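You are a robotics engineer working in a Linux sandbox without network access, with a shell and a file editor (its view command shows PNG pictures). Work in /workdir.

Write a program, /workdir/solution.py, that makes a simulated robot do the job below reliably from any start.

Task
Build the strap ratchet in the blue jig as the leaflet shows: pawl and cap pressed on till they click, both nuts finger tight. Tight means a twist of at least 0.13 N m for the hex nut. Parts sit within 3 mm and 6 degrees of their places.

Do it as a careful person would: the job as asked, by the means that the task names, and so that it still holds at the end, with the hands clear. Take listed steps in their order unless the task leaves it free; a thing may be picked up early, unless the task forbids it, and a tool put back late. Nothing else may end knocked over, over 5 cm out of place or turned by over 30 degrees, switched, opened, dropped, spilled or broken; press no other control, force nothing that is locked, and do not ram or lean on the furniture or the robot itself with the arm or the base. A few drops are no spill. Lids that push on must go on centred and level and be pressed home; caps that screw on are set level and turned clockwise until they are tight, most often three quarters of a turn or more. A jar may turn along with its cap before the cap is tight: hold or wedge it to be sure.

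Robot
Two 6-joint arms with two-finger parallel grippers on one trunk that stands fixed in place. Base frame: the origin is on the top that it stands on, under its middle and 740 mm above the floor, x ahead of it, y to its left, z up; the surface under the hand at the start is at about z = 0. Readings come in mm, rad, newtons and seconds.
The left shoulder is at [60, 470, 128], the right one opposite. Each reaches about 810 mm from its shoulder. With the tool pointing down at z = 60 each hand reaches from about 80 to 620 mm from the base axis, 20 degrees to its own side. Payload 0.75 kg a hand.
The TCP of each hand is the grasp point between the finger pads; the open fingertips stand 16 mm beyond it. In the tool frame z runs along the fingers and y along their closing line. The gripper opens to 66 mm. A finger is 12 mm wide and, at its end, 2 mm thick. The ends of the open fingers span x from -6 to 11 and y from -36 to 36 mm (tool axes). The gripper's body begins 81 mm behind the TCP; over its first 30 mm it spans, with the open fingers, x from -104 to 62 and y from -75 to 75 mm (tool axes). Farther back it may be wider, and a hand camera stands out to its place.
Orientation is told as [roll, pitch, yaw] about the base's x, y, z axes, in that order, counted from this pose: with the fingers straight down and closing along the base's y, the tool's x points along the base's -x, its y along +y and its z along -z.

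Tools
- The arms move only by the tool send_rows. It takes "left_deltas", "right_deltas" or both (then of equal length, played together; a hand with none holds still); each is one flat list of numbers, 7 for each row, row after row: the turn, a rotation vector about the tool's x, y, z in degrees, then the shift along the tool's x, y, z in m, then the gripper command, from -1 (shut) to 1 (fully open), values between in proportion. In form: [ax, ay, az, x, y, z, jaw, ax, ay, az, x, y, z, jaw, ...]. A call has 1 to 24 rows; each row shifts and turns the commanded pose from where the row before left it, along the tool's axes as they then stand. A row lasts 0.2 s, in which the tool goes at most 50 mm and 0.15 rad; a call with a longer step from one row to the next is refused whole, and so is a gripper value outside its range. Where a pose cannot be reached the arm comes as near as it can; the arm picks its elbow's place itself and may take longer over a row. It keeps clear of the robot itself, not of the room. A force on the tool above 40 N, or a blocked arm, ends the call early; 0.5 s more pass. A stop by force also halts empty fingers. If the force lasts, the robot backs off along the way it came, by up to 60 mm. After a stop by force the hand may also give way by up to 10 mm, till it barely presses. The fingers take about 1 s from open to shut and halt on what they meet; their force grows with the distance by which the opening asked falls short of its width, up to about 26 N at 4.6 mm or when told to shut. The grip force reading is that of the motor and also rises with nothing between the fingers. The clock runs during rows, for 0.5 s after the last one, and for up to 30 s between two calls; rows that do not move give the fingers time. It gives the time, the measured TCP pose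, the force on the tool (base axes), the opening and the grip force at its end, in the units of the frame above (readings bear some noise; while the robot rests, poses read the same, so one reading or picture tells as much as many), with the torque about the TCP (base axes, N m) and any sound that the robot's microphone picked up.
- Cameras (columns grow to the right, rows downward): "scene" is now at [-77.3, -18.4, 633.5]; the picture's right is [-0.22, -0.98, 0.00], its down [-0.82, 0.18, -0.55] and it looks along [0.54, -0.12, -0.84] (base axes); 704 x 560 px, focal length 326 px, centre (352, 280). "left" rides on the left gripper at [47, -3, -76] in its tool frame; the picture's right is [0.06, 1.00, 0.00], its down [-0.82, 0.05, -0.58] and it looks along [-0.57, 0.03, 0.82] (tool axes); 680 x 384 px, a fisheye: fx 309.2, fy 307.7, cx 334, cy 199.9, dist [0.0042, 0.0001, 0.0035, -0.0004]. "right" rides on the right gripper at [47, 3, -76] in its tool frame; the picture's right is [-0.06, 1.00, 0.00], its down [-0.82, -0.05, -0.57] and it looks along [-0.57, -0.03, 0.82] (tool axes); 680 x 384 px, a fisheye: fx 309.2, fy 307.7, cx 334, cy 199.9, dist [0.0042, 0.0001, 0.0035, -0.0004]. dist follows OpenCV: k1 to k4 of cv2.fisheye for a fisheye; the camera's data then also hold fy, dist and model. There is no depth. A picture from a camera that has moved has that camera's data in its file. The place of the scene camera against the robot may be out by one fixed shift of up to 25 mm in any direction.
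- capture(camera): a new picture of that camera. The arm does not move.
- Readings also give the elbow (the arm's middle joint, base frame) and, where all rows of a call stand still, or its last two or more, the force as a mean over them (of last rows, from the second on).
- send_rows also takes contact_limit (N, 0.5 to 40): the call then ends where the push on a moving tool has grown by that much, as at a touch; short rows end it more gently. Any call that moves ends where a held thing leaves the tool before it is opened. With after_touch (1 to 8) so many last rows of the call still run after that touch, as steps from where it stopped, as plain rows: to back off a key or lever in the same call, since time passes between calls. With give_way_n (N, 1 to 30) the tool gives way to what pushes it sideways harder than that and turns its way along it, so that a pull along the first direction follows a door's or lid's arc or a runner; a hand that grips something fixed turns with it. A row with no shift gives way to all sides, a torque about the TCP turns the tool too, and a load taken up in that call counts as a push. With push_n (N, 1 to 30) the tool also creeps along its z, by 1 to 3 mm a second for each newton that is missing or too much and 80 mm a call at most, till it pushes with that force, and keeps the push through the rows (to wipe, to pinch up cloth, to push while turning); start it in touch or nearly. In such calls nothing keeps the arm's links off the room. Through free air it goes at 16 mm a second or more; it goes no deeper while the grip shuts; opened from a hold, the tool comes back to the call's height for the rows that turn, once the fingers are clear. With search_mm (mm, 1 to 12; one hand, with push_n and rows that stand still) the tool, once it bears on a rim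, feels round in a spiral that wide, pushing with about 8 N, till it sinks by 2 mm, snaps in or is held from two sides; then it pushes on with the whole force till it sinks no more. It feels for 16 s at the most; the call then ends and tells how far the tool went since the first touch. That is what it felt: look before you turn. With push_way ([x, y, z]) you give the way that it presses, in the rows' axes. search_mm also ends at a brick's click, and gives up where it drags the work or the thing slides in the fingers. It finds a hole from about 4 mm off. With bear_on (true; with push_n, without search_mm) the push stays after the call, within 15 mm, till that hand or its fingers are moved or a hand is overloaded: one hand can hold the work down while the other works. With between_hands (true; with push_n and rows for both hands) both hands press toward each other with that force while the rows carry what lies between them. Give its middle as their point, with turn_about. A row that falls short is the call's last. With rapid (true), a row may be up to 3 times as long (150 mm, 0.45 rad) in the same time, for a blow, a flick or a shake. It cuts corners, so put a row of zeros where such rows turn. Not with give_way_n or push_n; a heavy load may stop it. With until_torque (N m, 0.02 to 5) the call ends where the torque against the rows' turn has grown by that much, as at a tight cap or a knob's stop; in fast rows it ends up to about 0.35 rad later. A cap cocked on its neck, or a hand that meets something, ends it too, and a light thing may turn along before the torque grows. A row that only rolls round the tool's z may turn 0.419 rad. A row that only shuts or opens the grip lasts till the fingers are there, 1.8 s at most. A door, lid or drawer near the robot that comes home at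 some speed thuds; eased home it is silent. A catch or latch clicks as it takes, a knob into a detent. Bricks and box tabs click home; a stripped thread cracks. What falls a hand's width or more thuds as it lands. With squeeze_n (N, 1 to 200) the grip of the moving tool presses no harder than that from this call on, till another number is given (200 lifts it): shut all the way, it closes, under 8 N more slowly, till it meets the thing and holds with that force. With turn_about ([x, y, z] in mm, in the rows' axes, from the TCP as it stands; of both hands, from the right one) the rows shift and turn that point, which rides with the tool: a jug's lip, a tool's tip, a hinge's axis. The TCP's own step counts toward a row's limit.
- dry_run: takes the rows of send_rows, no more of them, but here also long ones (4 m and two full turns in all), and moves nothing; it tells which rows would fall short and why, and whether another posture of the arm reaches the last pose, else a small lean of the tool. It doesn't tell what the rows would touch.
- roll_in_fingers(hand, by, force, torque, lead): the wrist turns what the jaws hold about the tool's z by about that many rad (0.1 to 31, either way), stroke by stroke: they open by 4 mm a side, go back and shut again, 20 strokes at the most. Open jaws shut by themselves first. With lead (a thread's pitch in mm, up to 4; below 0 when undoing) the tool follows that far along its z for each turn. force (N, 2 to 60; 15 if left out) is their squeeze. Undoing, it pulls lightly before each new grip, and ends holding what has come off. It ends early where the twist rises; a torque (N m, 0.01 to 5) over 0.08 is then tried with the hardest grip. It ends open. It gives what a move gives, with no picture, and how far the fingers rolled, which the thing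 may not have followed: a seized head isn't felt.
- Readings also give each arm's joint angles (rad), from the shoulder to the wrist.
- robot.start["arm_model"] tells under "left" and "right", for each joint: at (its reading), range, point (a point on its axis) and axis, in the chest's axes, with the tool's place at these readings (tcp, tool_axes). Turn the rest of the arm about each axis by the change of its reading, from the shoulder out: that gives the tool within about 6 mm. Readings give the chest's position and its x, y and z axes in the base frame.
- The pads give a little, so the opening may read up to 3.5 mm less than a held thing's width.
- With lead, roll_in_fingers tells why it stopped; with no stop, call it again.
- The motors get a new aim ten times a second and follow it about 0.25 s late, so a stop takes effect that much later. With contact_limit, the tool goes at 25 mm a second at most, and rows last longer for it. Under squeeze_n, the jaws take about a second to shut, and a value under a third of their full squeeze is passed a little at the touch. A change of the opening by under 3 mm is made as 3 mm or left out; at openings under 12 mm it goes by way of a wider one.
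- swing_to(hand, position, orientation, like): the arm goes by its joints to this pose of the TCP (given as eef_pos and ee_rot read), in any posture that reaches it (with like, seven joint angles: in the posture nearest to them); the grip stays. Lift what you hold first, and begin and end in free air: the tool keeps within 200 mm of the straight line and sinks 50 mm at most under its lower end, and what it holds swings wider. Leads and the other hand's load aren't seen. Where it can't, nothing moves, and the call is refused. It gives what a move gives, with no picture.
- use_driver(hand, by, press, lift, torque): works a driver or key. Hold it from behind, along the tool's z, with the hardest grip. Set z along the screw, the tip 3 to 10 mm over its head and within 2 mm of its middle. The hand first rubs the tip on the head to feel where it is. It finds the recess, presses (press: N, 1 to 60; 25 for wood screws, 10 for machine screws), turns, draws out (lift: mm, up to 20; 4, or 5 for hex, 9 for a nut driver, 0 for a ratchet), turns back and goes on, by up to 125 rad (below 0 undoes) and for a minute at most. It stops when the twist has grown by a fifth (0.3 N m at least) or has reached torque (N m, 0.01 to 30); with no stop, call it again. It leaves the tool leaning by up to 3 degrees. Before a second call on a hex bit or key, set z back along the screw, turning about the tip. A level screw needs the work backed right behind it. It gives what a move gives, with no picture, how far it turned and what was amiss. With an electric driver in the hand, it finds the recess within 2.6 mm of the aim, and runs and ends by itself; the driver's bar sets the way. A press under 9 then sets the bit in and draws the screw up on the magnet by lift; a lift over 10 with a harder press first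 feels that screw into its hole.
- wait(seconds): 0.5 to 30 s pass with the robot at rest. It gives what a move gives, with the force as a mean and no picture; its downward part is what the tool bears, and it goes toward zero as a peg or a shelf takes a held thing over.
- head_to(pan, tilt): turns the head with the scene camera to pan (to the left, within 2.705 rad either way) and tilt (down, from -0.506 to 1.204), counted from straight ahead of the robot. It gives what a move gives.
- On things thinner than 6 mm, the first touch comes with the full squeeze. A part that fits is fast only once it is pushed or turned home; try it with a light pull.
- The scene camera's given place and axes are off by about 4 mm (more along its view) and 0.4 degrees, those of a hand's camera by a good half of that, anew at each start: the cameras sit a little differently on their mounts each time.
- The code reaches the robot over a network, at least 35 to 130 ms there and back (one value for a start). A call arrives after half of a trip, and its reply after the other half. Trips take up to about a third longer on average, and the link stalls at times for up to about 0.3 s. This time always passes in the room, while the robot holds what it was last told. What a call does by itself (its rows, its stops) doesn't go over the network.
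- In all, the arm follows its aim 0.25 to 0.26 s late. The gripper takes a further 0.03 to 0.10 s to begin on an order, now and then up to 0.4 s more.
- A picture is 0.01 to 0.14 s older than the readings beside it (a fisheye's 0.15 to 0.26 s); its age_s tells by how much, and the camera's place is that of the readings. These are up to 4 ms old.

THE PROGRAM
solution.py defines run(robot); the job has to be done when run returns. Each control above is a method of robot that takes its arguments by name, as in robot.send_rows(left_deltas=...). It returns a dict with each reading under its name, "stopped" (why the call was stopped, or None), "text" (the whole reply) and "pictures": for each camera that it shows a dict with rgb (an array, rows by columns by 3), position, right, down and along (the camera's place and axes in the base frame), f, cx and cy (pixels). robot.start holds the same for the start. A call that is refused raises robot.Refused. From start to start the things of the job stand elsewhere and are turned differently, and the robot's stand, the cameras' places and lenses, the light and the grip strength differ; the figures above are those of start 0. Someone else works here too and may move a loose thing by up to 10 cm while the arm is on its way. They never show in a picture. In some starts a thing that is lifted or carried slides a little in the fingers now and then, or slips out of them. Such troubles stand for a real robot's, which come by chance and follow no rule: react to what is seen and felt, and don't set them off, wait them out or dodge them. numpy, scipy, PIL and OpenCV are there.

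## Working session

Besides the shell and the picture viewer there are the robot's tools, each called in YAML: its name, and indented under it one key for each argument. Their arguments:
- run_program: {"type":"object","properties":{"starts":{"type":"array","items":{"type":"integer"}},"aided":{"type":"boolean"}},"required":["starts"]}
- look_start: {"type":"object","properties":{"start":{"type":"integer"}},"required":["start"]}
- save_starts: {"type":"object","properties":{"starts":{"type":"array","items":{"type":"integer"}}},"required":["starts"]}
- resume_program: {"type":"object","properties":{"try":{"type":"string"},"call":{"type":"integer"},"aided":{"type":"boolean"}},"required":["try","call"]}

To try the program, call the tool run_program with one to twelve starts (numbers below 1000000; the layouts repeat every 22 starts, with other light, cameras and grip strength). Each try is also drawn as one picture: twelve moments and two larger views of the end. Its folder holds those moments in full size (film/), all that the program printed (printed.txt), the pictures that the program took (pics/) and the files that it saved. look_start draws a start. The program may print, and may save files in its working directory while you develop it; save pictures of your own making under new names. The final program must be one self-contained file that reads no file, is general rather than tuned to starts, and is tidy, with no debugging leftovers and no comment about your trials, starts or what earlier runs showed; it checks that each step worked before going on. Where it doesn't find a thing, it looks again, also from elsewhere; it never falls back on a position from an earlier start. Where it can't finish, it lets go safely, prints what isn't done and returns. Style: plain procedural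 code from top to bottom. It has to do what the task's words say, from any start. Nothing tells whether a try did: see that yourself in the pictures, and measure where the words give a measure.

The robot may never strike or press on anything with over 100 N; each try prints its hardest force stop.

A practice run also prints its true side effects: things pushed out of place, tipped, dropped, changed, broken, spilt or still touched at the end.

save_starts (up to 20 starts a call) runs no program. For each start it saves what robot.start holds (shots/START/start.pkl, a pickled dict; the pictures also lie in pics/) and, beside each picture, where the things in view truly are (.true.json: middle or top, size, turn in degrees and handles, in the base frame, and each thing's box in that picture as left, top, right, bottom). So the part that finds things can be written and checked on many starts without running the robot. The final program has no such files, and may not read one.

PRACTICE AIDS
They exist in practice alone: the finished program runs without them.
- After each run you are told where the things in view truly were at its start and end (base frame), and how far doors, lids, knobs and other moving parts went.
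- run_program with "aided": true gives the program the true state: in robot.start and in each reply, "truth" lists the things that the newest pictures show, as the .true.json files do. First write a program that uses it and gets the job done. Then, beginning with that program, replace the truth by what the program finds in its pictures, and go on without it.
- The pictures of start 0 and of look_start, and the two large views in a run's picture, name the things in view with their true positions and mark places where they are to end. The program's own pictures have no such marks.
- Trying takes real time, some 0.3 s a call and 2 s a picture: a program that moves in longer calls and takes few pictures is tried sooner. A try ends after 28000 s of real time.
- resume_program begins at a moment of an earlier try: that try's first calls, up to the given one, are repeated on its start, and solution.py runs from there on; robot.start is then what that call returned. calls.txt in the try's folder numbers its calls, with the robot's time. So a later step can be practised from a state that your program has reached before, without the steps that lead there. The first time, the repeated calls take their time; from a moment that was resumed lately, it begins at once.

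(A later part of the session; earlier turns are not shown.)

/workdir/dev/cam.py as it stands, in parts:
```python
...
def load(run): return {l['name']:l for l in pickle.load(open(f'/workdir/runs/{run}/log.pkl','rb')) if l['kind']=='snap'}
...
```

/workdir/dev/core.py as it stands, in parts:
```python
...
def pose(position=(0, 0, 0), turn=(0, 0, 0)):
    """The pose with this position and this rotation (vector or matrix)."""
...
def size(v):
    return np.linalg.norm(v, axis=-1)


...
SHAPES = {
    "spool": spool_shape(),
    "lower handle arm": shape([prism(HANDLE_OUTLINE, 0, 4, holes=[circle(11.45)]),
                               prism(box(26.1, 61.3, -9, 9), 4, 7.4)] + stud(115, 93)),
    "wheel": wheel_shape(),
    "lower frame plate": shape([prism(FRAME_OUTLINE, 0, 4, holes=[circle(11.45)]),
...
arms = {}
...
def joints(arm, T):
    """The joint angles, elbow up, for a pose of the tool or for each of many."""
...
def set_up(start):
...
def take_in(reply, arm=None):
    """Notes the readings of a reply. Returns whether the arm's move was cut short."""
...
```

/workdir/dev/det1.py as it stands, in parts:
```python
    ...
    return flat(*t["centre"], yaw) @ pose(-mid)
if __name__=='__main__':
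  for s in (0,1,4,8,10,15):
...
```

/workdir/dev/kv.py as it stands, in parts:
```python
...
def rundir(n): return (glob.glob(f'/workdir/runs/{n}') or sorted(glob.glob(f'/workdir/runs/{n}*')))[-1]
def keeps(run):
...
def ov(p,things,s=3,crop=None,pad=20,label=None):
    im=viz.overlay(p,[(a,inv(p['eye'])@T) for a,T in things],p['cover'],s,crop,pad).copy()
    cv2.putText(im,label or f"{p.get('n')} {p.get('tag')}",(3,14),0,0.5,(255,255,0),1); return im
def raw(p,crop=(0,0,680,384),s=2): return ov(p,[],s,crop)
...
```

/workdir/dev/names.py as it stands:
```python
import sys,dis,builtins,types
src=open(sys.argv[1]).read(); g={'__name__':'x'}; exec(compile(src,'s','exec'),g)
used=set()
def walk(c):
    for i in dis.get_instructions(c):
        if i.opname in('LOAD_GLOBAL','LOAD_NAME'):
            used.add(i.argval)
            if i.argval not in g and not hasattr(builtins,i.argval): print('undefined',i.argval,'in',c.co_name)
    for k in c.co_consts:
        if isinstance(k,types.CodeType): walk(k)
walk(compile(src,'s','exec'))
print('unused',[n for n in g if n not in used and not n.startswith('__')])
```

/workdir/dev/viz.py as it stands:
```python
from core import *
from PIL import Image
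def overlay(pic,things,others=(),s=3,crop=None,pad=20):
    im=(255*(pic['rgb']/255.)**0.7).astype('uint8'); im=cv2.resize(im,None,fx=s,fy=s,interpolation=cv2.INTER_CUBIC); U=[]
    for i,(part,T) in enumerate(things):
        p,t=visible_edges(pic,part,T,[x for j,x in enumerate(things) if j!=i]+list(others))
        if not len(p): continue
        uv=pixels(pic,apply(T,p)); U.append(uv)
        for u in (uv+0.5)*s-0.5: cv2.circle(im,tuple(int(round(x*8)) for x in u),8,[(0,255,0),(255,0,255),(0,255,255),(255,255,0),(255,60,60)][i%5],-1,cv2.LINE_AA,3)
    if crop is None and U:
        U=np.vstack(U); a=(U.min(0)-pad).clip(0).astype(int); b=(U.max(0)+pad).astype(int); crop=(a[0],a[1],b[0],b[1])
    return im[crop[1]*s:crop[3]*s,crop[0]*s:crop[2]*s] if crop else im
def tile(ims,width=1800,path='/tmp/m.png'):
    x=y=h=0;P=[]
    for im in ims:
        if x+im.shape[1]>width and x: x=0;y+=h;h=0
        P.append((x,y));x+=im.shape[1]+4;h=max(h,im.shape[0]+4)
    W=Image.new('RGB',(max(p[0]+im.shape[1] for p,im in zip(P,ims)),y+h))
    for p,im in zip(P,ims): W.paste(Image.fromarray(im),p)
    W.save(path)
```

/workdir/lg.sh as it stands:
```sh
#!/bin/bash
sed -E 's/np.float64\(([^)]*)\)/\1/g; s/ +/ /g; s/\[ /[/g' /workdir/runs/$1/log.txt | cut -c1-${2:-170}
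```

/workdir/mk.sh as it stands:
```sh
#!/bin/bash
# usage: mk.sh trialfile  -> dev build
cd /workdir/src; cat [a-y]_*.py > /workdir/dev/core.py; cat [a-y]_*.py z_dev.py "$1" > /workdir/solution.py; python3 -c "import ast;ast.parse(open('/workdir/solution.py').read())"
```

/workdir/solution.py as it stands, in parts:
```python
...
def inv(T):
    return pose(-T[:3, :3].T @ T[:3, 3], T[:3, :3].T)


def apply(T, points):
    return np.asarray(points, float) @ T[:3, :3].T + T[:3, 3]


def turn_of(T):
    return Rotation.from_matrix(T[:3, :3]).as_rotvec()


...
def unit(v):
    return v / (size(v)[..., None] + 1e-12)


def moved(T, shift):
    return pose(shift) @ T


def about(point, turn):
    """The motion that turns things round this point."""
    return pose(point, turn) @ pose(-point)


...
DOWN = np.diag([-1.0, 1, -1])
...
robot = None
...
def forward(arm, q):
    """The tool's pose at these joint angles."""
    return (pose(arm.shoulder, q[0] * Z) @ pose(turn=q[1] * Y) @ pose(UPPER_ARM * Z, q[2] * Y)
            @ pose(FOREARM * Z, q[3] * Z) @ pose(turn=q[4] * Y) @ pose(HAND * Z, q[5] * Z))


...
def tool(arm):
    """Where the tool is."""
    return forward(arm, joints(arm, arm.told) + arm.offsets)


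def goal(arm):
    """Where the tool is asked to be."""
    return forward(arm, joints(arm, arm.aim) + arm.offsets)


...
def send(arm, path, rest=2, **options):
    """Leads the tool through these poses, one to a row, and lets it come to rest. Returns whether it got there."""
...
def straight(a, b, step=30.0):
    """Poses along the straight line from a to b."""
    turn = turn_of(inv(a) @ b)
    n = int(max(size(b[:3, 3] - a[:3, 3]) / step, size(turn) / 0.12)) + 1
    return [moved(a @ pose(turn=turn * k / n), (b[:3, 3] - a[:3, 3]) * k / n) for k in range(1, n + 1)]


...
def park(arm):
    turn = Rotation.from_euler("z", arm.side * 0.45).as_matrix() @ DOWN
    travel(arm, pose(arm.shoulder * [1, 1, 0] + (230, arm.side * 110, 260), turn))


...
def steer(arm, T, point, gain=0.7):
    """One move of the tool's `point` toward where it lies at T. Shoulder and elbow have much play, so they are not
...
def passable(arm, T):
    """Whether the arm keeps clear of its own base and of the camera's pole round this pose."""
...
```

```bash
cd /workdir; ./lg.sh 037_start17 | grep -E "=====|TROUBLE|put |built|!!|closed|seen" | head -70
```

```text
[80 144s] sweep 19 unseen 327 missing [] [('lower h', 1.07), ('lower f', 0.93), ('upper f', 0.87), ('upper h', 0.98), ('wheel', 0.99), ('wheel', 0.78), ('spool', 0.9), ('
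[80 144s] ===== spool plan right from [441. -41. 46.] tilt 0 lean 20 turn -15 to [351. 2. 16.] [0.98 0.76 1.17 0.14 0.88 -0.4 ]
[82 149s] seen spool found 0.94 free 0.94 tilt 0 [0.18 2.38 2.32 0.12 -0.15 -0.98]
[86 156s] closed 21.2 short 1.0
[110 185s] put 0 [0.43 -0.9 9.06 -2.97 -4.54 -0.02] pull [-2.7 -2.6 -15.3]
[131 210s] put 1 [-0.69 0.35 1.25 0.13 0.09 0.12] pull [-1.1 -0.1 -6.9]
[136 217s] built spool [0.91 0.91 0.91 0.91] [0.08 -0.02 -0.04 -0.06 0.03 0.19]
[136 217s] checkpoint built1
[137 217s] ===== lower handle arm plan_relay left from [404. 325. 67.] tilt 0 lean -0 turn 75 to [195. 105. 0.] [-1.4 0.72 1.28 0. 1.14 -0.62]
[141 230s] seen lower handle arm found 0.96 free 0.96 tilt 0 [0.28 -0.06 1.53 0.09 0.06 -0.06]
[146 238s] closed 11.1 short -1.0
[189 260s] ===== lower handle arm plan_relay left from [169. 56. 46.] tilt 0 lean -0 turn 75 to [195. 105. 0.] [-1.4 0.72 1.28 0. 1.14 -0.62]
[191 267s] seen lower handle arm found 0.96 free 0.97 tilt 1 [-0.17 0.2 0.26 0.3 0.34 0.04]
[195 274s] closed 11.1 short 0.4
[237 294s] ===== lower handle arm plan_relay left from [169. 57. 45.] tilt 0 lean -0 turn 75 to [195. 105. 0.] [-1.4 0.72 1.28 0. 1.14 -0.62]
[239 302s] seen lower handle arm found 0.96 free 0.96 tilt 1 [0.11 0.19 0.67 0.31 0.35 0.01]
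[244 310s] closed 11.1 short -1.7
[284 328s] ===== lower handle arm plan_relay left from [168. 57. 46.] tilt 0 lean -0 turn 75 to [195. 105. 0.] [-1.4 0.72 1.28 0. 1.14 -0.62]
[286 336s] seen lower handle arm found 0.95 free 0.95 tilt 1 [-0.13 0.14 -0.02 0.29 0.35 0.12]
[290 343s] closed 11.1 short 0.6
[331 361s] ===== lower handle arm plan_relay left from [169. 57. 46.] tilt 0 lean -0 turn 75 to [195. 105. 0.] [-1.4 0.72 1.28 0. 1.14 -0.62]
[333 369s] seen lower handle arm found 0.96 free 0.97 tilt 1 [-0.03 0.32 0.14 0.32 0.38 -0.02]
[337 376s] closed 11.1 short 0.6
[378 396s] ===== lower handle arm plan_relay left from [167. 58. 46.] tilt 0 lean -0 turn 75 to [195. 105. 0.] [-1.4 0.72 1.28 0. 1.14 -0.62]
[380 403s] seen lower handle arm found 0.96 free 0.96 tilt 1 [0.12 0.29 0.08 0.27 0.34 0.03]
[384 410s] closed 11.1 short 0.5
[425 430s] ===== lower handle arm plan_relay left from [169. 57. 45.] tilt 0 lean -0 turn 75 to [195. 105. 0.] [-1.4 0.72 1.28 0. 1.14 -0.62]
[427 438s] seen lower handle arm found 0.95 free 0.96 tilt 1 [-0.14 -0.07 0.81 0.26 0.38 0.09]
[431 445s] closed 11.1 short 0.9
[473 464s] ===== lower handle arm plan_relay left from [169. 57. 46.] tilt 0 lean -0 turn 75 to [195. 105. 0.] [-1.4 0.72 1.28 0. 1.14 -0.62]
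[475 472s] seen lower handle arm found 0.97 free 0.96 tilt 0 [0.43 0.16 -0.31 0.25 0.34 -0.01]
[479 479s] closed 11.1 short 0.8
[491 498s] TROUBLE the lower handle arm cannot be taken
[523 505s] ===== lower handle arm plan_relay left from [168. 58. 45.] tilt 0 lean -0 turn 75 to [195. 105. 0.] [-1.4 0.72 1.28 0. 1.14 -0.62]
[525 512s] seen lower handle arm found 0.96 free 0.97 tilt 1 [-0.45 0.03 0.84 0.28 0.44 0.04]
[529 520s] closed 11.1 short -0.4
[569 538s] ===== lower handle arm plan_relay left from [168. 58. 46.] tilt 0 lean -0 turn 75 to [195. 105. 0.] [-1.4 0.72 1.28 0. 1.14 -0.62]
[571 546s] seen lower handle arm found 0.96 free 0.97 tilt 1 [-0.28 -0.09 -0.06 0.27 0.37 0.08]
[575 553s] closed 11.1 short 0.1
[615 572s] ===== lower handle arm plan_relay left from [167. 58. 46.] tilt 0 lean -0 turn 75 to [195. 105. 0.] [-1.4 0.72 1.28 0. 1.14 -0.62]
[617 579s] seen lower handle arm found 0.97 free 0.97 tilt 1 [0.22 0.37 0.34 0.29 0.35 -0.06]
[622 587s] closed 11.1 short -1.2
[662 606s] ===== lower handle arm plan_relay left from [169. 57. 46.] tilt 0 lean -0 turn 75 to [195. 105. 0.] [-1.4 0.72 1.28 0. 1.14 -0.62]
[664 614s] seen lower handle arm found 0.96 free 0.97 tilt 1 [0.22 0.13 0.23 0.26 0.38 -0.03]
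[669 622s] closed 11.1 short -0.2
[709 640s] ===== lower handle arm plan_relay left from [167. 57. 46.] tilt 0 lean -0 turn 75 to [195. 105. 0.] [-1.4 0.72 1.28 0. 1.14 -0.62]
[711 648s] seen lower handle arm found 0.97 free 0.97 tilt 1 [-0.06 0.25 0.56 0.24 0.38 0.03]
[716 656s] closed 11.1 short 0.3
[757 676s] ===== lower handle arm plan_relay left from [169. 57. 46.] tilt 0 lean -0 turn 75 to [195. 105. 0.] [-1.4 0.72 1.28 0. 1.14 -0.62]
[759 683s] seen lower handle arm found 0.96 free 0.97 tilt 1 [-0.06 0.09 0.28 0.29 0.42 -0.05]
[763 690s] closed 11.1 short -1.6
[804 710s] ===== lower handle arm plan_relay left from [167. 57. 45.] tilt 0 lean -0 turn 75 to [195. 105. 0.] [-1.4 0.72 1.28 0. 1.14 -0.62]
[806 717s] seen lower handle arm found 0.97 free 0.98 tilt 1 [-0.03 0.24 0.74 0.26 0.36 0.12]
[810 724s] closed 11.1 short -3.5
[851 744s] ===== lower handle arm plan_relay left from [168. 58. 46.] tilt 0 lean -0 turn 75 to [195. 105. 0.] [-1.4 0.72 1.28 0. 1.14 -0.62]
[853 752s] seen lower handle arm found 0.96 free 0.97 tilt 1 [0.39 0.25 0.49 0.32 0.36 -0.05]
[857 759s] closed 11.1 short -0.5
[870 778s] TROUBLE the lower handle arm cannot be taken
[902 786s] ===== lower handle arm plan_relay left from [167. 57. 45.] tilt 0 lean -0 turn 75 to [195. 105. 0.] [-1.4 0.72 1.28 0. 1.14 -0.62]
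[904 793s] seen lower handle arm found 0.96 free 0.97 tilt 1 [-0.53 0.25 1.06 0.28 0.43 -0.07]
[908 800s] closed 11.1 short -1.8
[950 820s] ===== lower handle arm plan_relay left from [168. 57. 45.] tilt 0 lean -0 turn 75 to [195. 105. 0.] [-1.4 0.72 1.28 0. 1.14 -0.62]
[952 828s] seen lower handle arm found 0.95 free 0.97 tilt 1 [-0.15 0.3 1.31 0.26 0.39 -0.16]
[956 835s] closed 11.1 short -2.1
[996 854s] ===== lower handle arm plan_relay left from [166. 56. 45.] tilt 0 lean -0 turn 75 to [195. 105. 0.] [-1.4 0.72 1.28 0. 1.14 -0.62]
[998 862s] seen lower handle arm found 0.97 free 0.97 tilt 1 [-0.72 -0.07 1.67 0.31 0.41 0.15]
[1002 869s] closed 11.1 short -1.4
[1043 889s] ===== lower handle arm plan_relay left from [168. 57. 45.] tilt 0 lean -0 turn 75 to [195. 105. 0.] [-1.4 0.72 1.28 0. 1.14 -0.62]
[1045 897s] seen lower handle arm found 0.96 free 0.96 tilt 1 [-0.21 -0.25 1.12 0.3 0.4 0.06]
[1049 904s] closed 11.1 short -0.6
```

```bash
cd /workdir/dev; cat kv.py | head -60; python3 - <<'E'
from kv import *
L=raw('037_start17')
n=0
from collections import Counter
c=Counter()
for e in L:
    if e[0]=='dry_run': c[e[2]['text'][:260]]+=1
for k,v in c.most_common(4): print(v,k)
L=raw('037_start2'); calls=[e for e in L if e[0] not in('keep','start')]
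for i in (107,108,109): print(i+1,calls[i][0],calls[i][2].get('clock'),calls[i][2].get('right_eef_pos'),calls[i][2].get('right_width'),calls[i][2].get('stopped'),calls[i][2].get('heard'))
E
```

```text
import sys,pickle,glob
sys.path.insert(0,'/workdir/dev')
import core
from core import *
import viz
np.set_printoptions(precision=2,suppress=True,linewidth=200)
DEG=np.array([1,1,1,57.3,57.3,57.3])
def rundir(n): return (glob.glob(f'/workdir/runs/{n}') or sorted(glob.glob(f'/workdir/runs/{n}*')))[-1]
def keeps(run):
    L=pickle.load(open(rundir(run)+'/log.pkl','rb')); out=[]
    for l in L:
        if l[0]=='keep':
            p=prepare(l[2]); p['tag']=l[1]
            a=[a for a in p['arms'].values() if size((tool(a)@a.mount)[:3,3]-p['eye'][:3,3])<1]
            p['arm']=a[0] if a else None
            p['cover']=fingers(inv(a[0].mount),a[0].opening) if a else []
            out.append(p)
    return out
def ov(p,things,s=3,crop=None,pad=20,label=None):
    im=viz.overlay(p,[(a,inv(p['eye'])@T) for a,T in things],p['cover'],s,crop,pad).copy()
    cv2.putText(im,label or f"{p.get('n')} {p.get('tag')}",(3,14),0,0.5,(255,255,0),1); return im
def raw(p,crop=(0,0,680,384),s=2): return ov(p,[],s,crop)
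import json
FULL = {"spool": "slotted spool", "wheel": "toothed wheel", "grip": "handle grip", "sleeve": "spacer sleeve", "cap": "spool cap", "pawl": "locking pawl", "nut": "hex nut","board":"ratchet parts board","rest":"plate rest"}
def truth(s,name): return [t for t in json.load(open(f'/workdir/shots/{s%22}/pics/000_scene.true.json'))['things'] if t['name']==FULL.get(name,name)]
def survey(run):
    """scan pictures with the converged calibration"""
    d=pickle.load(open(rundir(run)+'/ck_cal.pkl','rb')); K=[p for p in keeps(run) if p['tag'] in('scan','sight','scene')]
    arms.update(d['arms']); cell.__dict__.update(d['cell'].__dict__); fit_arms(); out=[]
    for p in K:
        if p['tag']=='scene': cell.scene=p; continue
        if p['arm'] is None: continue
        a=arms[p['arm'].hand]; a.told=p['arm'].told; p['eye']=tool(a)@a.mount; p['cover']=fingers(inv(a.mount),66); p['hand']=a.hand; out.append(p)
    return out
def around(p,P,r=40,s=4):
    u=pixels(p,apply(inv(p['eye']),P)).astype(int); return raw(p,(max(u[0]-r,0),max(u[1]-r,0),u[0]+r,u[1]+r),s)
def sees(p,P):
    c=apply(inv(p['eye']),np.array([P],float)); return in_picture(p,pixels(p,c),15)[0] and not hidden(c,np.zeros(3),p['cover'])[0]Traceback (most recent call last):
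  File "<stdin>", line 2, in <module>
  File "/workdir/dev/kv.py", line 22, in raw
    def raw(p,crop=(0,0,680,384),s=2): return ov(p,[],s,crop)
                                              ~~^^^^^^^^^^^^^
  File "/workdir/dev/kv.py", line 20, in ov
    im=viz.overlay(p,[(a,inv(p['eye'])@T) for a,T in things],p['cover'],s,crop,pad).copy()
                                                             ~^^^^^^^^^
TypeError: string indices must be integers, not 'str'
```

```bash
cd /workdir/dev; cat >> kv.py <<'E'

def calls(run):
    """calls[n] = (name, args, reply) of call n (1-based)"""
    return [e for e in pickle.load(open(rundir(run)+'/log.pkl','rb')) if e[0]!='keep']
E
python3 - <<'E'
from kv import *
L=calls('037_start17')
from collections import Counter
c=Counter()
for e in L:
    if e[0]=='dry_run': c[e[2]['text'][:330]]+=1
for k,v in c.most_common(3): print(v,k)
C=calls('037_start2')
for i in (107,108,109,110): print(i,C[i][0],C[i][2].get('clock'),C[i][2].get('right_eef_pos'),C[i][2].get('right_width'),C[i][2].get('stopped'),C[i][2].get('heard'))
K=keeps('037_start1')
ims=[]
for p in K:
    if p['n'] in (466,674,696,733,769,778) and p['tag'] in('hand cap','hand pawl','built pawl','nut'):
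        ims.append(ov(p,[(SHAPES[p['name']],p['T'])],3,None,45))
viz.tile(ims,3)
E
```

```text
93 every row is in reach
9 right hand would fall short: row 5, 6 (row 5: the arm would meet the other arm; short by 119.0 mm and 0.384 rad; no clear posture reaches the last pose from here)
8 right hand would fall short: row 5, 6 (row 5: the arm would meet the other arm; short by 44.0 mm and 0.052 rad; another posture of the arm reaches the last pose)
107 send_rows 211.6 [535.9, -178.8, 45.2] 21.2 None None
108 send_rows 213.4 [533.6, -178.5, 79.6] 21.2 None None
109 capture None None None None None
110 send_rows 215.7 [527.0, -163.3, 182.0] 0.0 stopped in row 7 (right hand): the held thing left the tool; the commanded pose is now the measured one None
```

View /tmp/m.png

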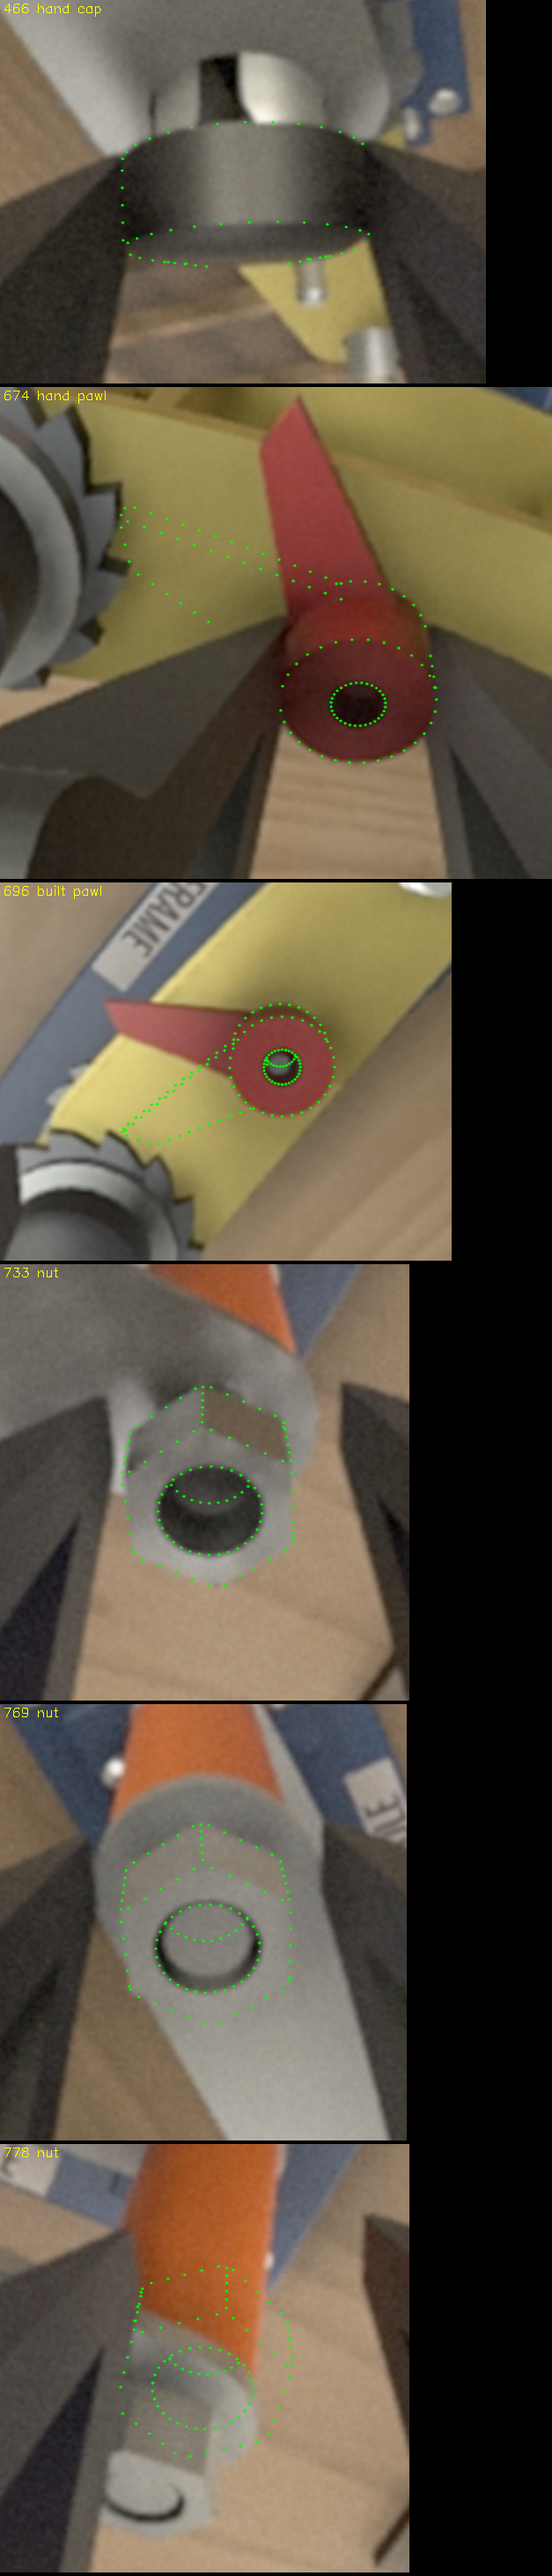

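```bash
cd /workdir/dev; cat > fr1.py <<'E'
from kv import *
from scipy.spatial.transform import Rotation as Ro
def replay(run):
    C=calls(run); set_up(C[0][2]); out=[]
    for n,(name,k,r) in enumerate(C):
        if name!='send_rows': continue
        hand='left' if 'left_deltas' in k else 'right'; a=arms[hand]; q0=joints(a,a.told); cq=[joints(a,a.aim)]
        for row in np.reshape(k[hand+'_deltas'],(-1,7)):
            a.aim=a.aim@pose(row[3:6]*1000,np.radians(row[:3])); cq.append(joints(a,a.aim))
        cmd=a.aim; short=take_in(r,a)
        if 'push_n' in k: a.aim=a.told
        out.append(dict(n=n,hand=hand,q0=q0,q=joints(a,a.told),cq=np.array(cq),short=short or 'push_n' in k,T=a.told,cmd=cmd,r=size((a.told[:3,3]-a.shoulder)[:2]),F=a.force))
    return out
if __name__=='__main__':
    D=replay('037_start1')
    for d in D:
        if d['n'] in (652,654,678,679,193-1,231-1):
            print(d['n'],d['hand'],'q0',d['q0'],'q',d['q'],'r %.0f'%d['r'],'e',((d['q']-d['cq'][-1])*1000).round())
            print('   cmd1-q1',((d['cq'][-9:,1]-d['q'][1])*1000).round(),' cmd2-q2',((d['cq'][-9:,2]-d['q'][2])*1000).round(), 'start',((d['q0']-d['q'])[1:3]*1000).round())
E
python3 fr1.py; cd ..; ./lg.sh 037_start1 | grep -E "^\[(657|660|663) .*held"
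```

```text
192 right q0 [ 0.78  0.26  1.9   0.29  0.71 -0.88] q [ 1.16  0.97  0.52  0.06  1.31 -0.24] r 619 e [  6.  41.   7. -17.  -2.   2.]
   cmd1-q1 [-428. -323. -214.  -97.   41.  -28.  -41.  -41.  -41.]  cmd2-q2 [ 622.  458.  278.   75. -176.  -75.   -7.   -7.   -7.] start [-711. 1382.]
230 left q0 [-0.33  0.17  1.83 -0.05  1.17  1.15] q [-0.93  0.44  1.23 -0.06  1.51  0.65] r 421 e [  1.  16. -21.   4.  13.  -1.]
   cmd1-q1 [-240. -193. -147. -103.  -60.  -18.  -16.  -16.  -16.]  cmd2-q2 [277. 219. 160. 102.  43. -16.  21.  21.  21.] start [-267.  599.]
652 left q0 [-0.97  0.51  1.17 -0.03  1.5   0.1 ] q [-1.27  0.85  0.98 -0.1   1.2   0.24] r 542 e [ -0.  32.   3. -10.  -7.   4.]
   cmd1-q1 [ -60. -107.  -64.  -60.  -53.  -44.  -32.  -32.  -32.]  cmd2-q2 [-285. -210. -158. -112.  -71.  -35.   -3.   -3.   -3.] start [-339.  187.]
654 left q0 [-1.27  0.85  0.98 -0.1   1.2   0.24] q [-1.28  0.88  1.06 -0.1   1.09  0.24] r 539 e [-1. 16.  3. -8.  3.  1.]
   cmd1-q1 [-62. -69. -75. -16. -16. -16.]  cmd2-q2 [-82. -75. -19.  -3.  -3.  -3.] start [-30. -79.]
678 left q0 [-0.95  0.33  1.5   0.09  1.28 -1.18] q [-0.95  0.33  1.5   0.09  1.29 -1.17] r 396 e [ -3.  52.  31.  -3. -19.  -0.]
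   cmd1-q1 [-52. -52. -52. -52.]  cmd2-q2 [-31. -31. -31. -31.] start [1. 4.]
679 left q0 [-0.95  0.33  1.5   0.09  1.29 -1.17] q [-0.95  0.35  1.53  0.09  1.25 -1.17] r 395 e [ -3.  46.  13.  -1. -12.  -4.]
   cmd1-q1 [-70. -12.  -9. -46. -46. -46.]  cmd2-q2 [-61. -26.  12. -13. -13. -13.] start [-17. -30.]
[657 971s] held found 0.60 [4.78 -0.25 -0.67 0.26 -0.2 -1.77] w 16.7
[657 971s] checkpoint held10
[660 979s] held found 0.58 [-0.2 0.07 0.42 0. 0.2 -2.65] w 16.7
[663 983s] held found 0.55 [0.05 0.02 -0.07 0.08 -0.02 0.56] w 16.7
```

```bash
cd /workdir/dev; cat > fr2.py <<'E'
from fr1 import *
for run in sys.argv[1:]:
    D=replay(run)
    for hand in('left','right'):
        print(run,hand)
        for j in (0,1,2,3,4,5):
            s=''
            for sign in(1,-1):
                for small in (1,0):
                    v=[]
                    for d in D:
                        if d['hand']!=hand or d['short']: continue
                        c=d['cq'][:,j]; dc=np.diff(c); dc=dc[np.abs(dc)>1e-3]
                        if not len(dc) or not (dc[-3:]*sign>0).all(): continue
                        if (d['q']-d['q0'])[j]*sign<0.003 : continue
                        if (abs(dc[-1])<0.015)!=small: continue
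                        v.append(1000*(d['q'][j]-c[-1]))
                    s+=' | %s%s n%3d '%('+-'[sign<0],'Fs'[small],len(v))+(' '.join('%4.0f'%x for x in np.percentile(v,[10,50,90])) if v else ' '*14)
            print(' j',j,s)
E
python3 fr2.py 037_start1 037_start17
```

```text
037_start1 left
 j 0  | +s n  4    8   11   14 | +F n  4  -31    0    3 | -s n  7    1    3   11 | -F n 12   -8    3    8
 j 1  | +s n 50   -6    2   13 | +F n 15   -8   -3   13 | -s n 10   36   42   59 | -F n 15   11   23   40
 j 2  | +s n 86  -17  -11   -4 | +F n 36  -20  -10    3 | -s n  2    2    7   12 | -F n 26   -1    9   36
 j 3  | +s n 31   -4    2    8 | +F n  3    3    4   36 | -s n 28   -1    5   11 | -F n  2   -0    6   12
 j 4  | +s n  3   -1    1    3 | +F n 24  -16   -1    8 | -s n 90    3   12   19 | -F n 52    0   11   21
 j 5  | +s n 22  -10   -4    2 | +F n  9  -12   -4   -0 | -s n 32   -4    3    9 | -F n 11   -6    4    7
037_start1 right
 j 0  | +s n  8   -8   -5   -2 | +F n  3   -3    5    7 | -s n 15   -4    0    6 | -F n 12  -10    3    6
 j 1  | +s n 41   -4    3    8 | +F n 14  -10   -3    4 | -s n 17   37   44   50 | -F n 16   15   26   47
 j 2  | +s n 92  -18   -9   -1 | +F n 23  -15   -6    2 | -s n 15    2   10   18 | -F n 16   -1   13   20
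 j 3  | +s n 91  -19  -11    7 | +F n 19  -21   -9    6 | -s n 21  -16   -9   12 | -F n 17  -18   -8    9
 j 4  | +s n 17   -9   -5    2 | +F n 31  -14   -8   -3 | -s n130   -5    1   11 | -F n 30   -3    3   10
 j 5  | +s n 22  -23   -5    1 | +F n 22  -31  -14   -5 | -s n 86  -22   -6    6 | -F n 32  -23   -6    3
037_start17 left
 j 0  | +s n 30   -9   -6   -4 | +F n  2   -0    6   13 | -s n 54   -8   -4   -1 | -F n  6   -2    1    8
 j 1  | +s n165  -10   -5   -1 | +F n 65  -11   -6   -0 | -s n 63   27   34   41 | -F n  5    9   20   29
 j 2  | +s n 76   -5    1    7 | +F n 70   -5    2    9 | -s n  0                | -F n 71   12   21   29
 j 3  | +s n 46    9   11   17 | +F n 26    9   13   20 | -s n 62   10   15   18 | -F n  1    8    8    8
 j 4  | +s n  1   -6   -6   -6 | +F n 68  -22  -16   -5 | -s n180  -13   -6    5 | -F n 71  -13   -4    4
 j 5  | +s n 45  -21  -15   -8 | +F n  1    8    8    8 | -s n 55  -17  -10   -5 | -F n 17  -21  -15   -2
037_start17 right
 j 0  | +s n  2  -17   -9   -1 | +F n  1    5    5    5 | -s n  1  -15  -15  -15 | -F n  7  -19  -13   -1
 j 1  | +s n 10   -6   -1    1 | +F n  2  -13  -10   -8 | -s n  6    4   32   41 | -F n  5   18   20   37
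 j 2  | +s n 12  -16  -10    0 | +F n  7  -16  -10    3 | -s n  1   16   16   16 | -F n  5   -2    2   14
 j 3  | +s n 10   -6   -1    3 | +F n  5    7   19   20 | -s n  9   -3    3   12 | -F n  0               
 j 4  | +s n  4  -12   -6   -1 | +F n  7  -11   -6    3 | -s n 19    3    8   15 | -F n 10   -2    9   10
 j 5  | +s n 11  -10   -2    1 | +F n  3  -19  -16   -6 | -s n 15  -13   -1    8 | -F n  7  -16   -3   16
```

```bash
cd /workdir
cat > trials/t15.py <<'E'


def turn_joints(arm, by, rows=1, rest=2):
    q = joints(arm, goal(arm))
    arm.ways = np.where(np.abs(by) > 1e-4, np.sign(by), arm.ways)
    return send(arm, [forward(arm, q + np.array(by) * k / rows) for k in range(1, rows + 1)], rest)


def arrive(arm, T):
    q = joints(arm, T)
    up = q - (0, 0.06, 0.04, 0, -0.03, 0)
    send(arm, straight(goal(arm), forward(arm, up), 30) + [forward(arm, up)] * 2
         + [forward(arm, up + (q + (0, 0.002, 0.008, 0, 0, 0) - up) * k) for k in (0.25, 0.5, 0.68, 0.82, 0.92, 1)])
    arm.ways = np.array([0, 1, 1, 0, -1, 0.])


def wrist(arm, T, point, play, gain, rows):
    now = tool(arm); q = joints(arm, now)
    def miss(turns):
        U = forward(arm, q + turns)
        return np.r_[(apply(T, point) - apply(U, point))[:2], turn_of(T @ inv(U))[2]]
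    need = np.zeros(6); used = [3, 4, 5]
    rates = np.array([miss(need) - miss(need + 1e-4 * e) for e in np.eye(6)[used]]).T * 1e4
    need[used] = np.linalg.solve(rates, miss(need)) * gain
    need *= np.abs(need) > 0.0012
    need += np.sign(need) * play * np.abs(np.sign(need) - arm.ways) / 2
    turn_joints(arm, need, rows)


def trial():
    set_up(robot.start)
    rng = np.random.default_rng(1); R = []
    point = np.array([0, 0, 20.])
    for arm in arms.values():
        other = [a for a in arms.values() if a is not arm][0]; park(other)
        P = np.array([300, arm.side * 250, 240.])
        take_in(robot.swing_to(hand=arm.hand, position=list(P), orientation=[0, 0, 0]))
        arm.aim = pose(P, DOWN); arm.ways = np.zeros(6)
        for k, (x, y, lean) in enumerate(((300, 150, 0), (330, -60, 0.45), (330, 30, 0.2))):
            P = np.array([x, y * arm.side, 165.]); out = unit((P - arm.shoulder) * [1, 1, 0])
            T = about(P, lean * np.cross(out, Z)) @ pose(P, Rotation.from_euler("z", -arm.side * 0.6).as_matrix() @ DOWN)
            for method in "ABCD":
                arrive(arm, T)
                R.append(("arrive", arm.hand, k, apply(tool(arm), point) - apply(T, point), joints(arm, arm.told) - joints(arm, arm.aim), joints(arm, T)))
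                for n in range(3):
                    U = moved(tool(arm), np.r_[rng.uniform(-2.5, 2.5, 2), 0]); E = []
                    for i in range(3):
                        if method == "A": steer(arm, U, point)
                        else: wrist(arm, U, point, *dict(B=(0, 1.0, 1), C=(0.005, 0.9, 1), D=(0.005, 0.9, 3))[method])
                        E.append(apply(tool(arm), point) - apply(U, point))
                    R.append((method, arm.hand, k, np.array(E)))
                E = [apply(tool(arm), point)]; r = size((E[0] - arm.shoulder)[:2])
                for i in range(4):
                    turn_joints(arm, np.array([0, 2.0 / r, 0, 0, 0, 0]), 1 + 2 * (method in "BD")); E.append(apply(tool(arm), point))
                R.append(("down" + method, arm.hand, k, np.diff(E, axis=0)))
    _pk.dump(R, open("res.pkl", "wb"))
E
./mk.sh /workdir/trials/t15.py; python3 dev/names.py solution.py
```

```text
unused ['do_step', 'survey', '_os', 'restore', 'run']
```

run_program:
  starts: [1,17]

```text
start 1: the program ran to its end; ended at 517 s after 340 calls; force stops 0; side effects: none; picture: runs/038_start1/film.png
truly, at the start (base frame, mm): slotted spool middle [71.0, -81.0, 49.0], turned -75.0 degrees; lower handle arm middle [430.0, 396.0, 67.0], turned -84.0 degrees; toothed wheel middle [306.0, -171.0, 23.0], turned -86.0 degrees; lower frame plate middle [356.0, 383.0, 59.0], turned -84.0 degrees; spacer sleeve middle [454.0, -74.0, 27.0], turned -115.0 degrees; handle grip middle [403.0, -188.0, 44.0], turned 158.0 degrees; upper frame plate middle [281.0, 375.0, 28.0], turned -84.0 degrees; toothed wheel middle [314.0, -271.0, 23.0], turned -86.0 degrees; upper handle arm middle [206.0, 372.0, 23.0], turned -84.0 degrees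; locking pawl middle [189.0, -58.0, 7.0], turned 169.0 degrees; spool cap middle [477.0, -151.0, 7.0], turned -82.0 degrees; hex nut middle [196.0, 20.0, 6.0], turned -33.0 degrees; hex nut middle [174.0, 109.0, 6.0], turned -67.0 degrees; plate rest middle [321.0, 382.0, 11.0], turned -84.0 degrees; ratchet parts board middle [311.0, -231.0, 14.0], turned -86.0 degrees
truly, at the end (base frame, mm): slotted spool middle [71.0, -81.0, 49.0], turned -75.0 degrees; lower handle arm middle [430.0, 396.0, 67.0], turned -84.0 degrees; toothed wheel middle [306.0, -171.0, 23.0], turned -86.0 degrees; lower frame plate middle [356.0, 383.0, 59.0], turned -84.0 degrees; spacer sleeve middle [454.0, -74.0, 27.0], turned -115.0 degrees; handle grip middle [403.0, -188.0, 44.0], turned 158.0 degrees; upper frame plate middle [281.0, 375.0, 28.0], turned -84.0 degrees; toothed wheel middle [314.0, -271.0, 23.0], turned -86.0 degrees; upper handle arm middle [206.0, 372.0, 23.0], turned -84.0 degrees; locking pawl middle [189.0, -58.0, 7.0], turned 169.0 degrees; spool cap middle [477.0, -151.0, 7.0], turned -82.0 degrees; hex nut middle [196.0, 20.0, 6.0], turned -33.0 degrees; hex nut middle [174.0, 109.0, 6.0], turned -67.0 degrees; ratchet parts board middle [311.0, -231.0, 14.0], turned -86.0 degrees; leaflet middle [608.0, 10.0, 133.0], turned -89.0 degrees; plate rest middle [321.0, 382.0, 11.0], turned -84.0 degrees
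[340 516s] end wall 243 cpu 7

start 17: the program ran to its end; ended at 512 s after 340 calls; force stops 0; side effects: none; picture: runs/038_start17/film.png
truly, at the start (base frame, mm): slotted spool middle [438.0, -43.0, 49.0], turned -127.0 degrees; lower handle arm middle [404.0, 322.0, 67.0], turned -81.0 degrees; toothed wheel middle [350.0, -240.0, 23.0], turned -90.0 degrees; lower frame plate middle [331.0, 306.0, 59.0], turned -81.0 degrees; spacer sleeve middle [260.0, 35.0, 27.0], turned 105.0 degrees; handle grip middle [177.0, -396.0, 35.0], turned -3.0 degrees; upper frame plate middle [257.0, 295.0, 28.0], turned -81.0 degrees; toothed wheel middle [350.0, -340.0, 23.0], turned -90.0 degrees; upper handle arm middle [182.0, 289.0, 23.0], turned -81.0 degrees; locking pawl middle [563.0, -358.0, 7.0], turned 120.0 degrees; spool cap middle [176.0, -323.0, 7.0], turned -126.0 degrees; hex nut middle [265.0, -264.0, 15.0], turned -56.0 degrees; hex nut middle [451.0, 8.0, 6.0], turned 116.0 degrees; plate rest middle [296.0, 304.0, 11.0], turned -81.0 degrees; ratchet parts board middle [350.0, -300.0, 14.0], turned -90.0 degrees; leaflet middle [630.0, -64.0, 133.0], turned -90.0 degrees
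truly, at the end (base frame, mm): slotted spool middle [438.0, -43.0, 49.0], turned -127.0 degrees; lower handle arm middle [404.0, 322.0, 67.0], turned -81.0 degrees; toothed wheel middle [350.0, -240.0, 23.0], turned -90.0 degrees; lower frame plate middle [331.0, 306.0, 59.0], turned -81.0 degrees; spacer sleeve middle [260.0, 35.0, 27.0], turned 105.0 degrees; handle grip middle [177.0, -396.0, 35.0], turned -3.0 degrees; upper frame plate middle [257.0, 295.0, 28.0], turned -81.0 degrees; toothed wheel middle [350.0, -340.0, 23.0], turned -90.0 degrees; upper handle arm middle [182.0, 289.0, 23.0], turned -81.0 degrees; locking pawl middle [563.0, -358.0, 7.0], turned 120.0 degrees; spool cap middle [176.0, -323.0, 7.0], turned -126.0 degrees; hex nut middle [265.0, -264.0, 15.0], turned -56.0 degrees; hex nut middle [451.0, 8.0, 6.0], turned 116.0 degrees; ratchet parts board middle [350.0, -300.0, 14.0], turned -90.0 degrees; leaflet middle [630.0, -64.0, 133.0], turned -90.0 degrees; plate rest middle [296.0, 304.0, 11.0], turned -81.0 degrees
[340 512s] end wall 238 cpu 7
```

```bash
cd /workdir/dev; python3 - <<'E'
from kv import *
R=sum([pickle.load(open(f'/workdir/runs/038_start{s}/res.pkl','rb')) for s in(1,17)],[])
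A=[r for r in R if r[0]=='arrive']
for i in range(0,len(A),4):
    v=np.array([r[3] for r in A[i:i+4]]); e=np.array([r[4] for r in A[i:i+4]])*1000
    print(A[i][1],A[i][2],'q1,q2',A[i][5][1:3],'err',v.mean(0).round(1),'sd',v.std(0).round(1),'e',e.mean(0).round(),e.std(0).round())
for m in 'ABCD':
    E=np.array([r[3] for r in R if r[0]==m]); l=size(E[...,:2])
    print(m,'lat median',np.median(l,0),'p90',np.percentile(l,90,axis=0),'z mean',E[...,2].mean(0),'sd',E[...,2].std(0))
for m in 'ABCD':
    E=np.array([r[3] for r in R if r[0]=='down'+m]); c=np.cumsum(E,1)
    print('down',m,'dz',E[...,2].mean(0),'sd',E[...,2].std(0),'cum lat med',np.median(size(c[...,:2]),0),'max',size(c[...,:2]).max(0))
E
```

```text
left 0 q1,q2 [0.35 1.39] err [-1.5  1.2 -5.2] sd [0.3 0.4 0.5] e [-1.  6. -1. -0. -0. -0.] [1. 1. 2. 1. 2. 1.]
left 1 q1,q2 [0.75 0.85] err [ -0.2   2.7 -10. ] sd [0.7 0.5 0.6] e [ 1.  6.  6.  1. -1.  0.] [1. 3. 5. 1. 3. 3.]
left 2 q1,q2 [0.62 1.01] err [-1.7  2.1 -8.4] sd [0.3 0.6 0.6] e [-2.  5.  6.  3. -3. -1.] [1. 2. 2. 2. 1. 2.]
right 0 q1,q2 [0.35 1.39] err [-2.2 -2.4 -4.1] sd [0.3 0.4 0.6] e [ 1. -0.  4.  0. -0.  0.] [1. 1. 2. 1. 1. 1.]
right 1 q1,q2 [0.75 0.85] err [-0.3 -2.9 -9.4] sd [1.  0.6 0.7] e [-2.  2. 10.  1. -5. -0.] [2. 2. 5. 2. 4. 2.]
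right 2 q1,q2 [0.62 1.01] err [-1.1 -1.7 -7.9] sd [0.6 0.6 1.4] e [-0.  6.  4.  0. -3.  3.] [1. 4. 5. 1. 4. 1.]
left 0 q1,q2 [0.35 1.39] err [-1.2  2.7 -3.8] sd [0.2 0.3 0.9] e [ 1. -0.  2.  1.  0. -2.] [1. 2. 3. 2. 5. 3.]
left 1 q1,q2 [0.75 0.85] err [-0.   2.7 -9.3] sd [0.5 0.5 0.8] e [ 2.  4.  8.  1. -4. -1.] [1. 3. 4. 1. 2. 1.]
left 2 q1,q2 [0.62 1.01] err [-0.1  2.5 -7.6] sd [0.7 0.4 0.8] e [ 3.  5.  4. -0. -3.  2.] [1. 4. 5. 2. 3. 1.]
right 0 q1,q2 [0.35 1.39] err [-1.  -2.6 -4.4] sd [0.4 0.5 0.5] e [-2.  1.  2. -0. -0.  1.] [2. 2. 4. 2. 3. 3.]
right 1 q1,q2 [0.75 0.85] err [ 0.2 -2.8 -9.4] sd [0.5 0.4 0.4] e [-1.  5.  6. -3. -3.  2.] [1. 1. 1. 2. 1. 2.]
right 2 q1,q2 [0.62 1.01] err [-0.5 -2.2 -7.8] sd [0.6 0.8 0.5] e [-1.  8. -0. -2.  2. -0.] [2. 2. 3. 1. 2. 3.]
A lat median [1.58 0.89 0.59] p90 [2.63 1.74 1.16] z mean [-1.32 -2.49 -3.07] sd [1.16 2.02 2.11]
B lat median [1.02 0.81 0.7 ] p90 [1.75 1.49 1.33] z mean [-0.86 -1.2  -1.46] sd [0.91 1.01 1.14]
C lat median [1.06 0.7  0.61] p90 [1.69 1.47 1.86] z mean [-0.87 -1.2  -1.45] sd [1.12 1.26 1.28]
D lat median [1.03 0.68 0.74] p90 [1.9  1.23 1.29] z mean [-0.98 -1.39 -1.71] sd [1.04 1.24 1.45]
down A dz [-0.54 -1.3  -2.21 -2.17] sd [0.46 1.03 1.51 1.2 ] cum lat med [0.41 0.71 0.98 0.96] max [1.1  1.18 2.42 2.17]
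down B dz [-0.52 -1.02 -2.1  -1.58] sd [0.41 0.68 1.05 1.44] cum lat med [0.46 0.69 0.86 0.81] max [1.58 1.24 1.45 1.37]
down C dz [-0.73 -1.66 -0.89 -2.2 ] sd [0.98 1.26 0.83 1.5 ] cum lat med [0.77 1.25 0.91 0.77] max [2.3  2.08 2.42 2.06]
down D dz [-0.68 -1.   -0.79 -2.83] sd [0.87 0.91 0.6  1.4 ] cum lat med [0.48 1.31 1.32 1.33] max [2.65 2.39 1.92 2.29]
```

```bash
cd /workdir/dev; python3 - <<'E'
from fr1 import *
C=calls('038_start1'); prev=None
for n in list(range(27,31))+list(range(40,45))+list(range(96,101)):
    k,r=C[n][1],C[n][2]; q=np.array(r['left_joint angles'])[[0,1,3,4,5,6]]*1000; p=np.array(C[n-1][2]['left_joint angles'])[[0,1,3,4,5,6]]*1000
    d=np.reshape(k['left_deltas'],(-1,7))
    print(n,len(d),(q-p).round(),(np.array(r['left_eef_pos'])-C[n-1][2]['left_eef_pos']).round(1),'%.2f'%(r['clock']-C[n-1][2]['clock']),r['left_force'])
E
```

```text
27 5 [0. 0. 2. 2. 0. 0.] [-0.2 -0.2 -0.3] 1.80 [-0.8, 0.5, 1.7]
28 5 [ 0.  0.  5.  0. -7.  0.] [-0.1  0.3 -1.9] 1.60 [1.8, -3.3, 5.5]
29 5 [0. 3. 2. 0. 0. 0.] [-0.1  0.4 -1.8] 1.70 [0.7, 0.5, 2.9]
30 5 [0. 9. 0. 0. 0. 0.] [ 0.1 -0.4 -3. ] 1.60 [-1.9, 2.9, 1.9]
40 3 [ 3.  0.  2. -4.  0.  4.] [-0.5 -0.1 -0.4] 1.20 [3.0, -2.5, 3.7]
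41 3 [-1.  0.  0.  2.  0.  1.] [ 0.   0.3 -0.3] 1.20 [2.1, -2.5, 5.1]
42 3 [0. 4. 2. 0. 0. 0.] [ 0.2  0.1 -1.5] 1.30 [-2.9, 2.0, 0.8]
43 3 [0. 3. 0. 0. 0. 0.] [-0.1  0.  -1.7] 1.20 [-2.8, 2.3, 0.3]
44 3 [0. 7. 0. 0. 0. 0.] [ 0.3  0.1 -2.5] 1.20 [-3.9, 4.8, -0.9]
96 3 [0. 0. 2. 0. 0. 0.] [ 0.   0.1 -0.2] 1.20 [-1.0, 1.8, -0.2]
97 3 [ 0.  3. -6.  2. 14.  0.] [-0.9  1.1 -1.3] 1.20 [-9.8, 17.7, -5.1]
98 3 [ 0.  2. -1.  0.  0.  0.] [ 0.  -0.2 -0.6] 1.20 [-7.4, 13.1, -2.6]
99 3 [-1.  0.  0.  0. -7.  0.] [ 1.  -1.   0.3] 1.40 [2.3, -6.0, 4.9]
100 3 [0. 4. 1. 1. 0. 0.] [-0.2 -0.2 -2.4] 1.20 [-3.4, 5.5, 0.7]
```

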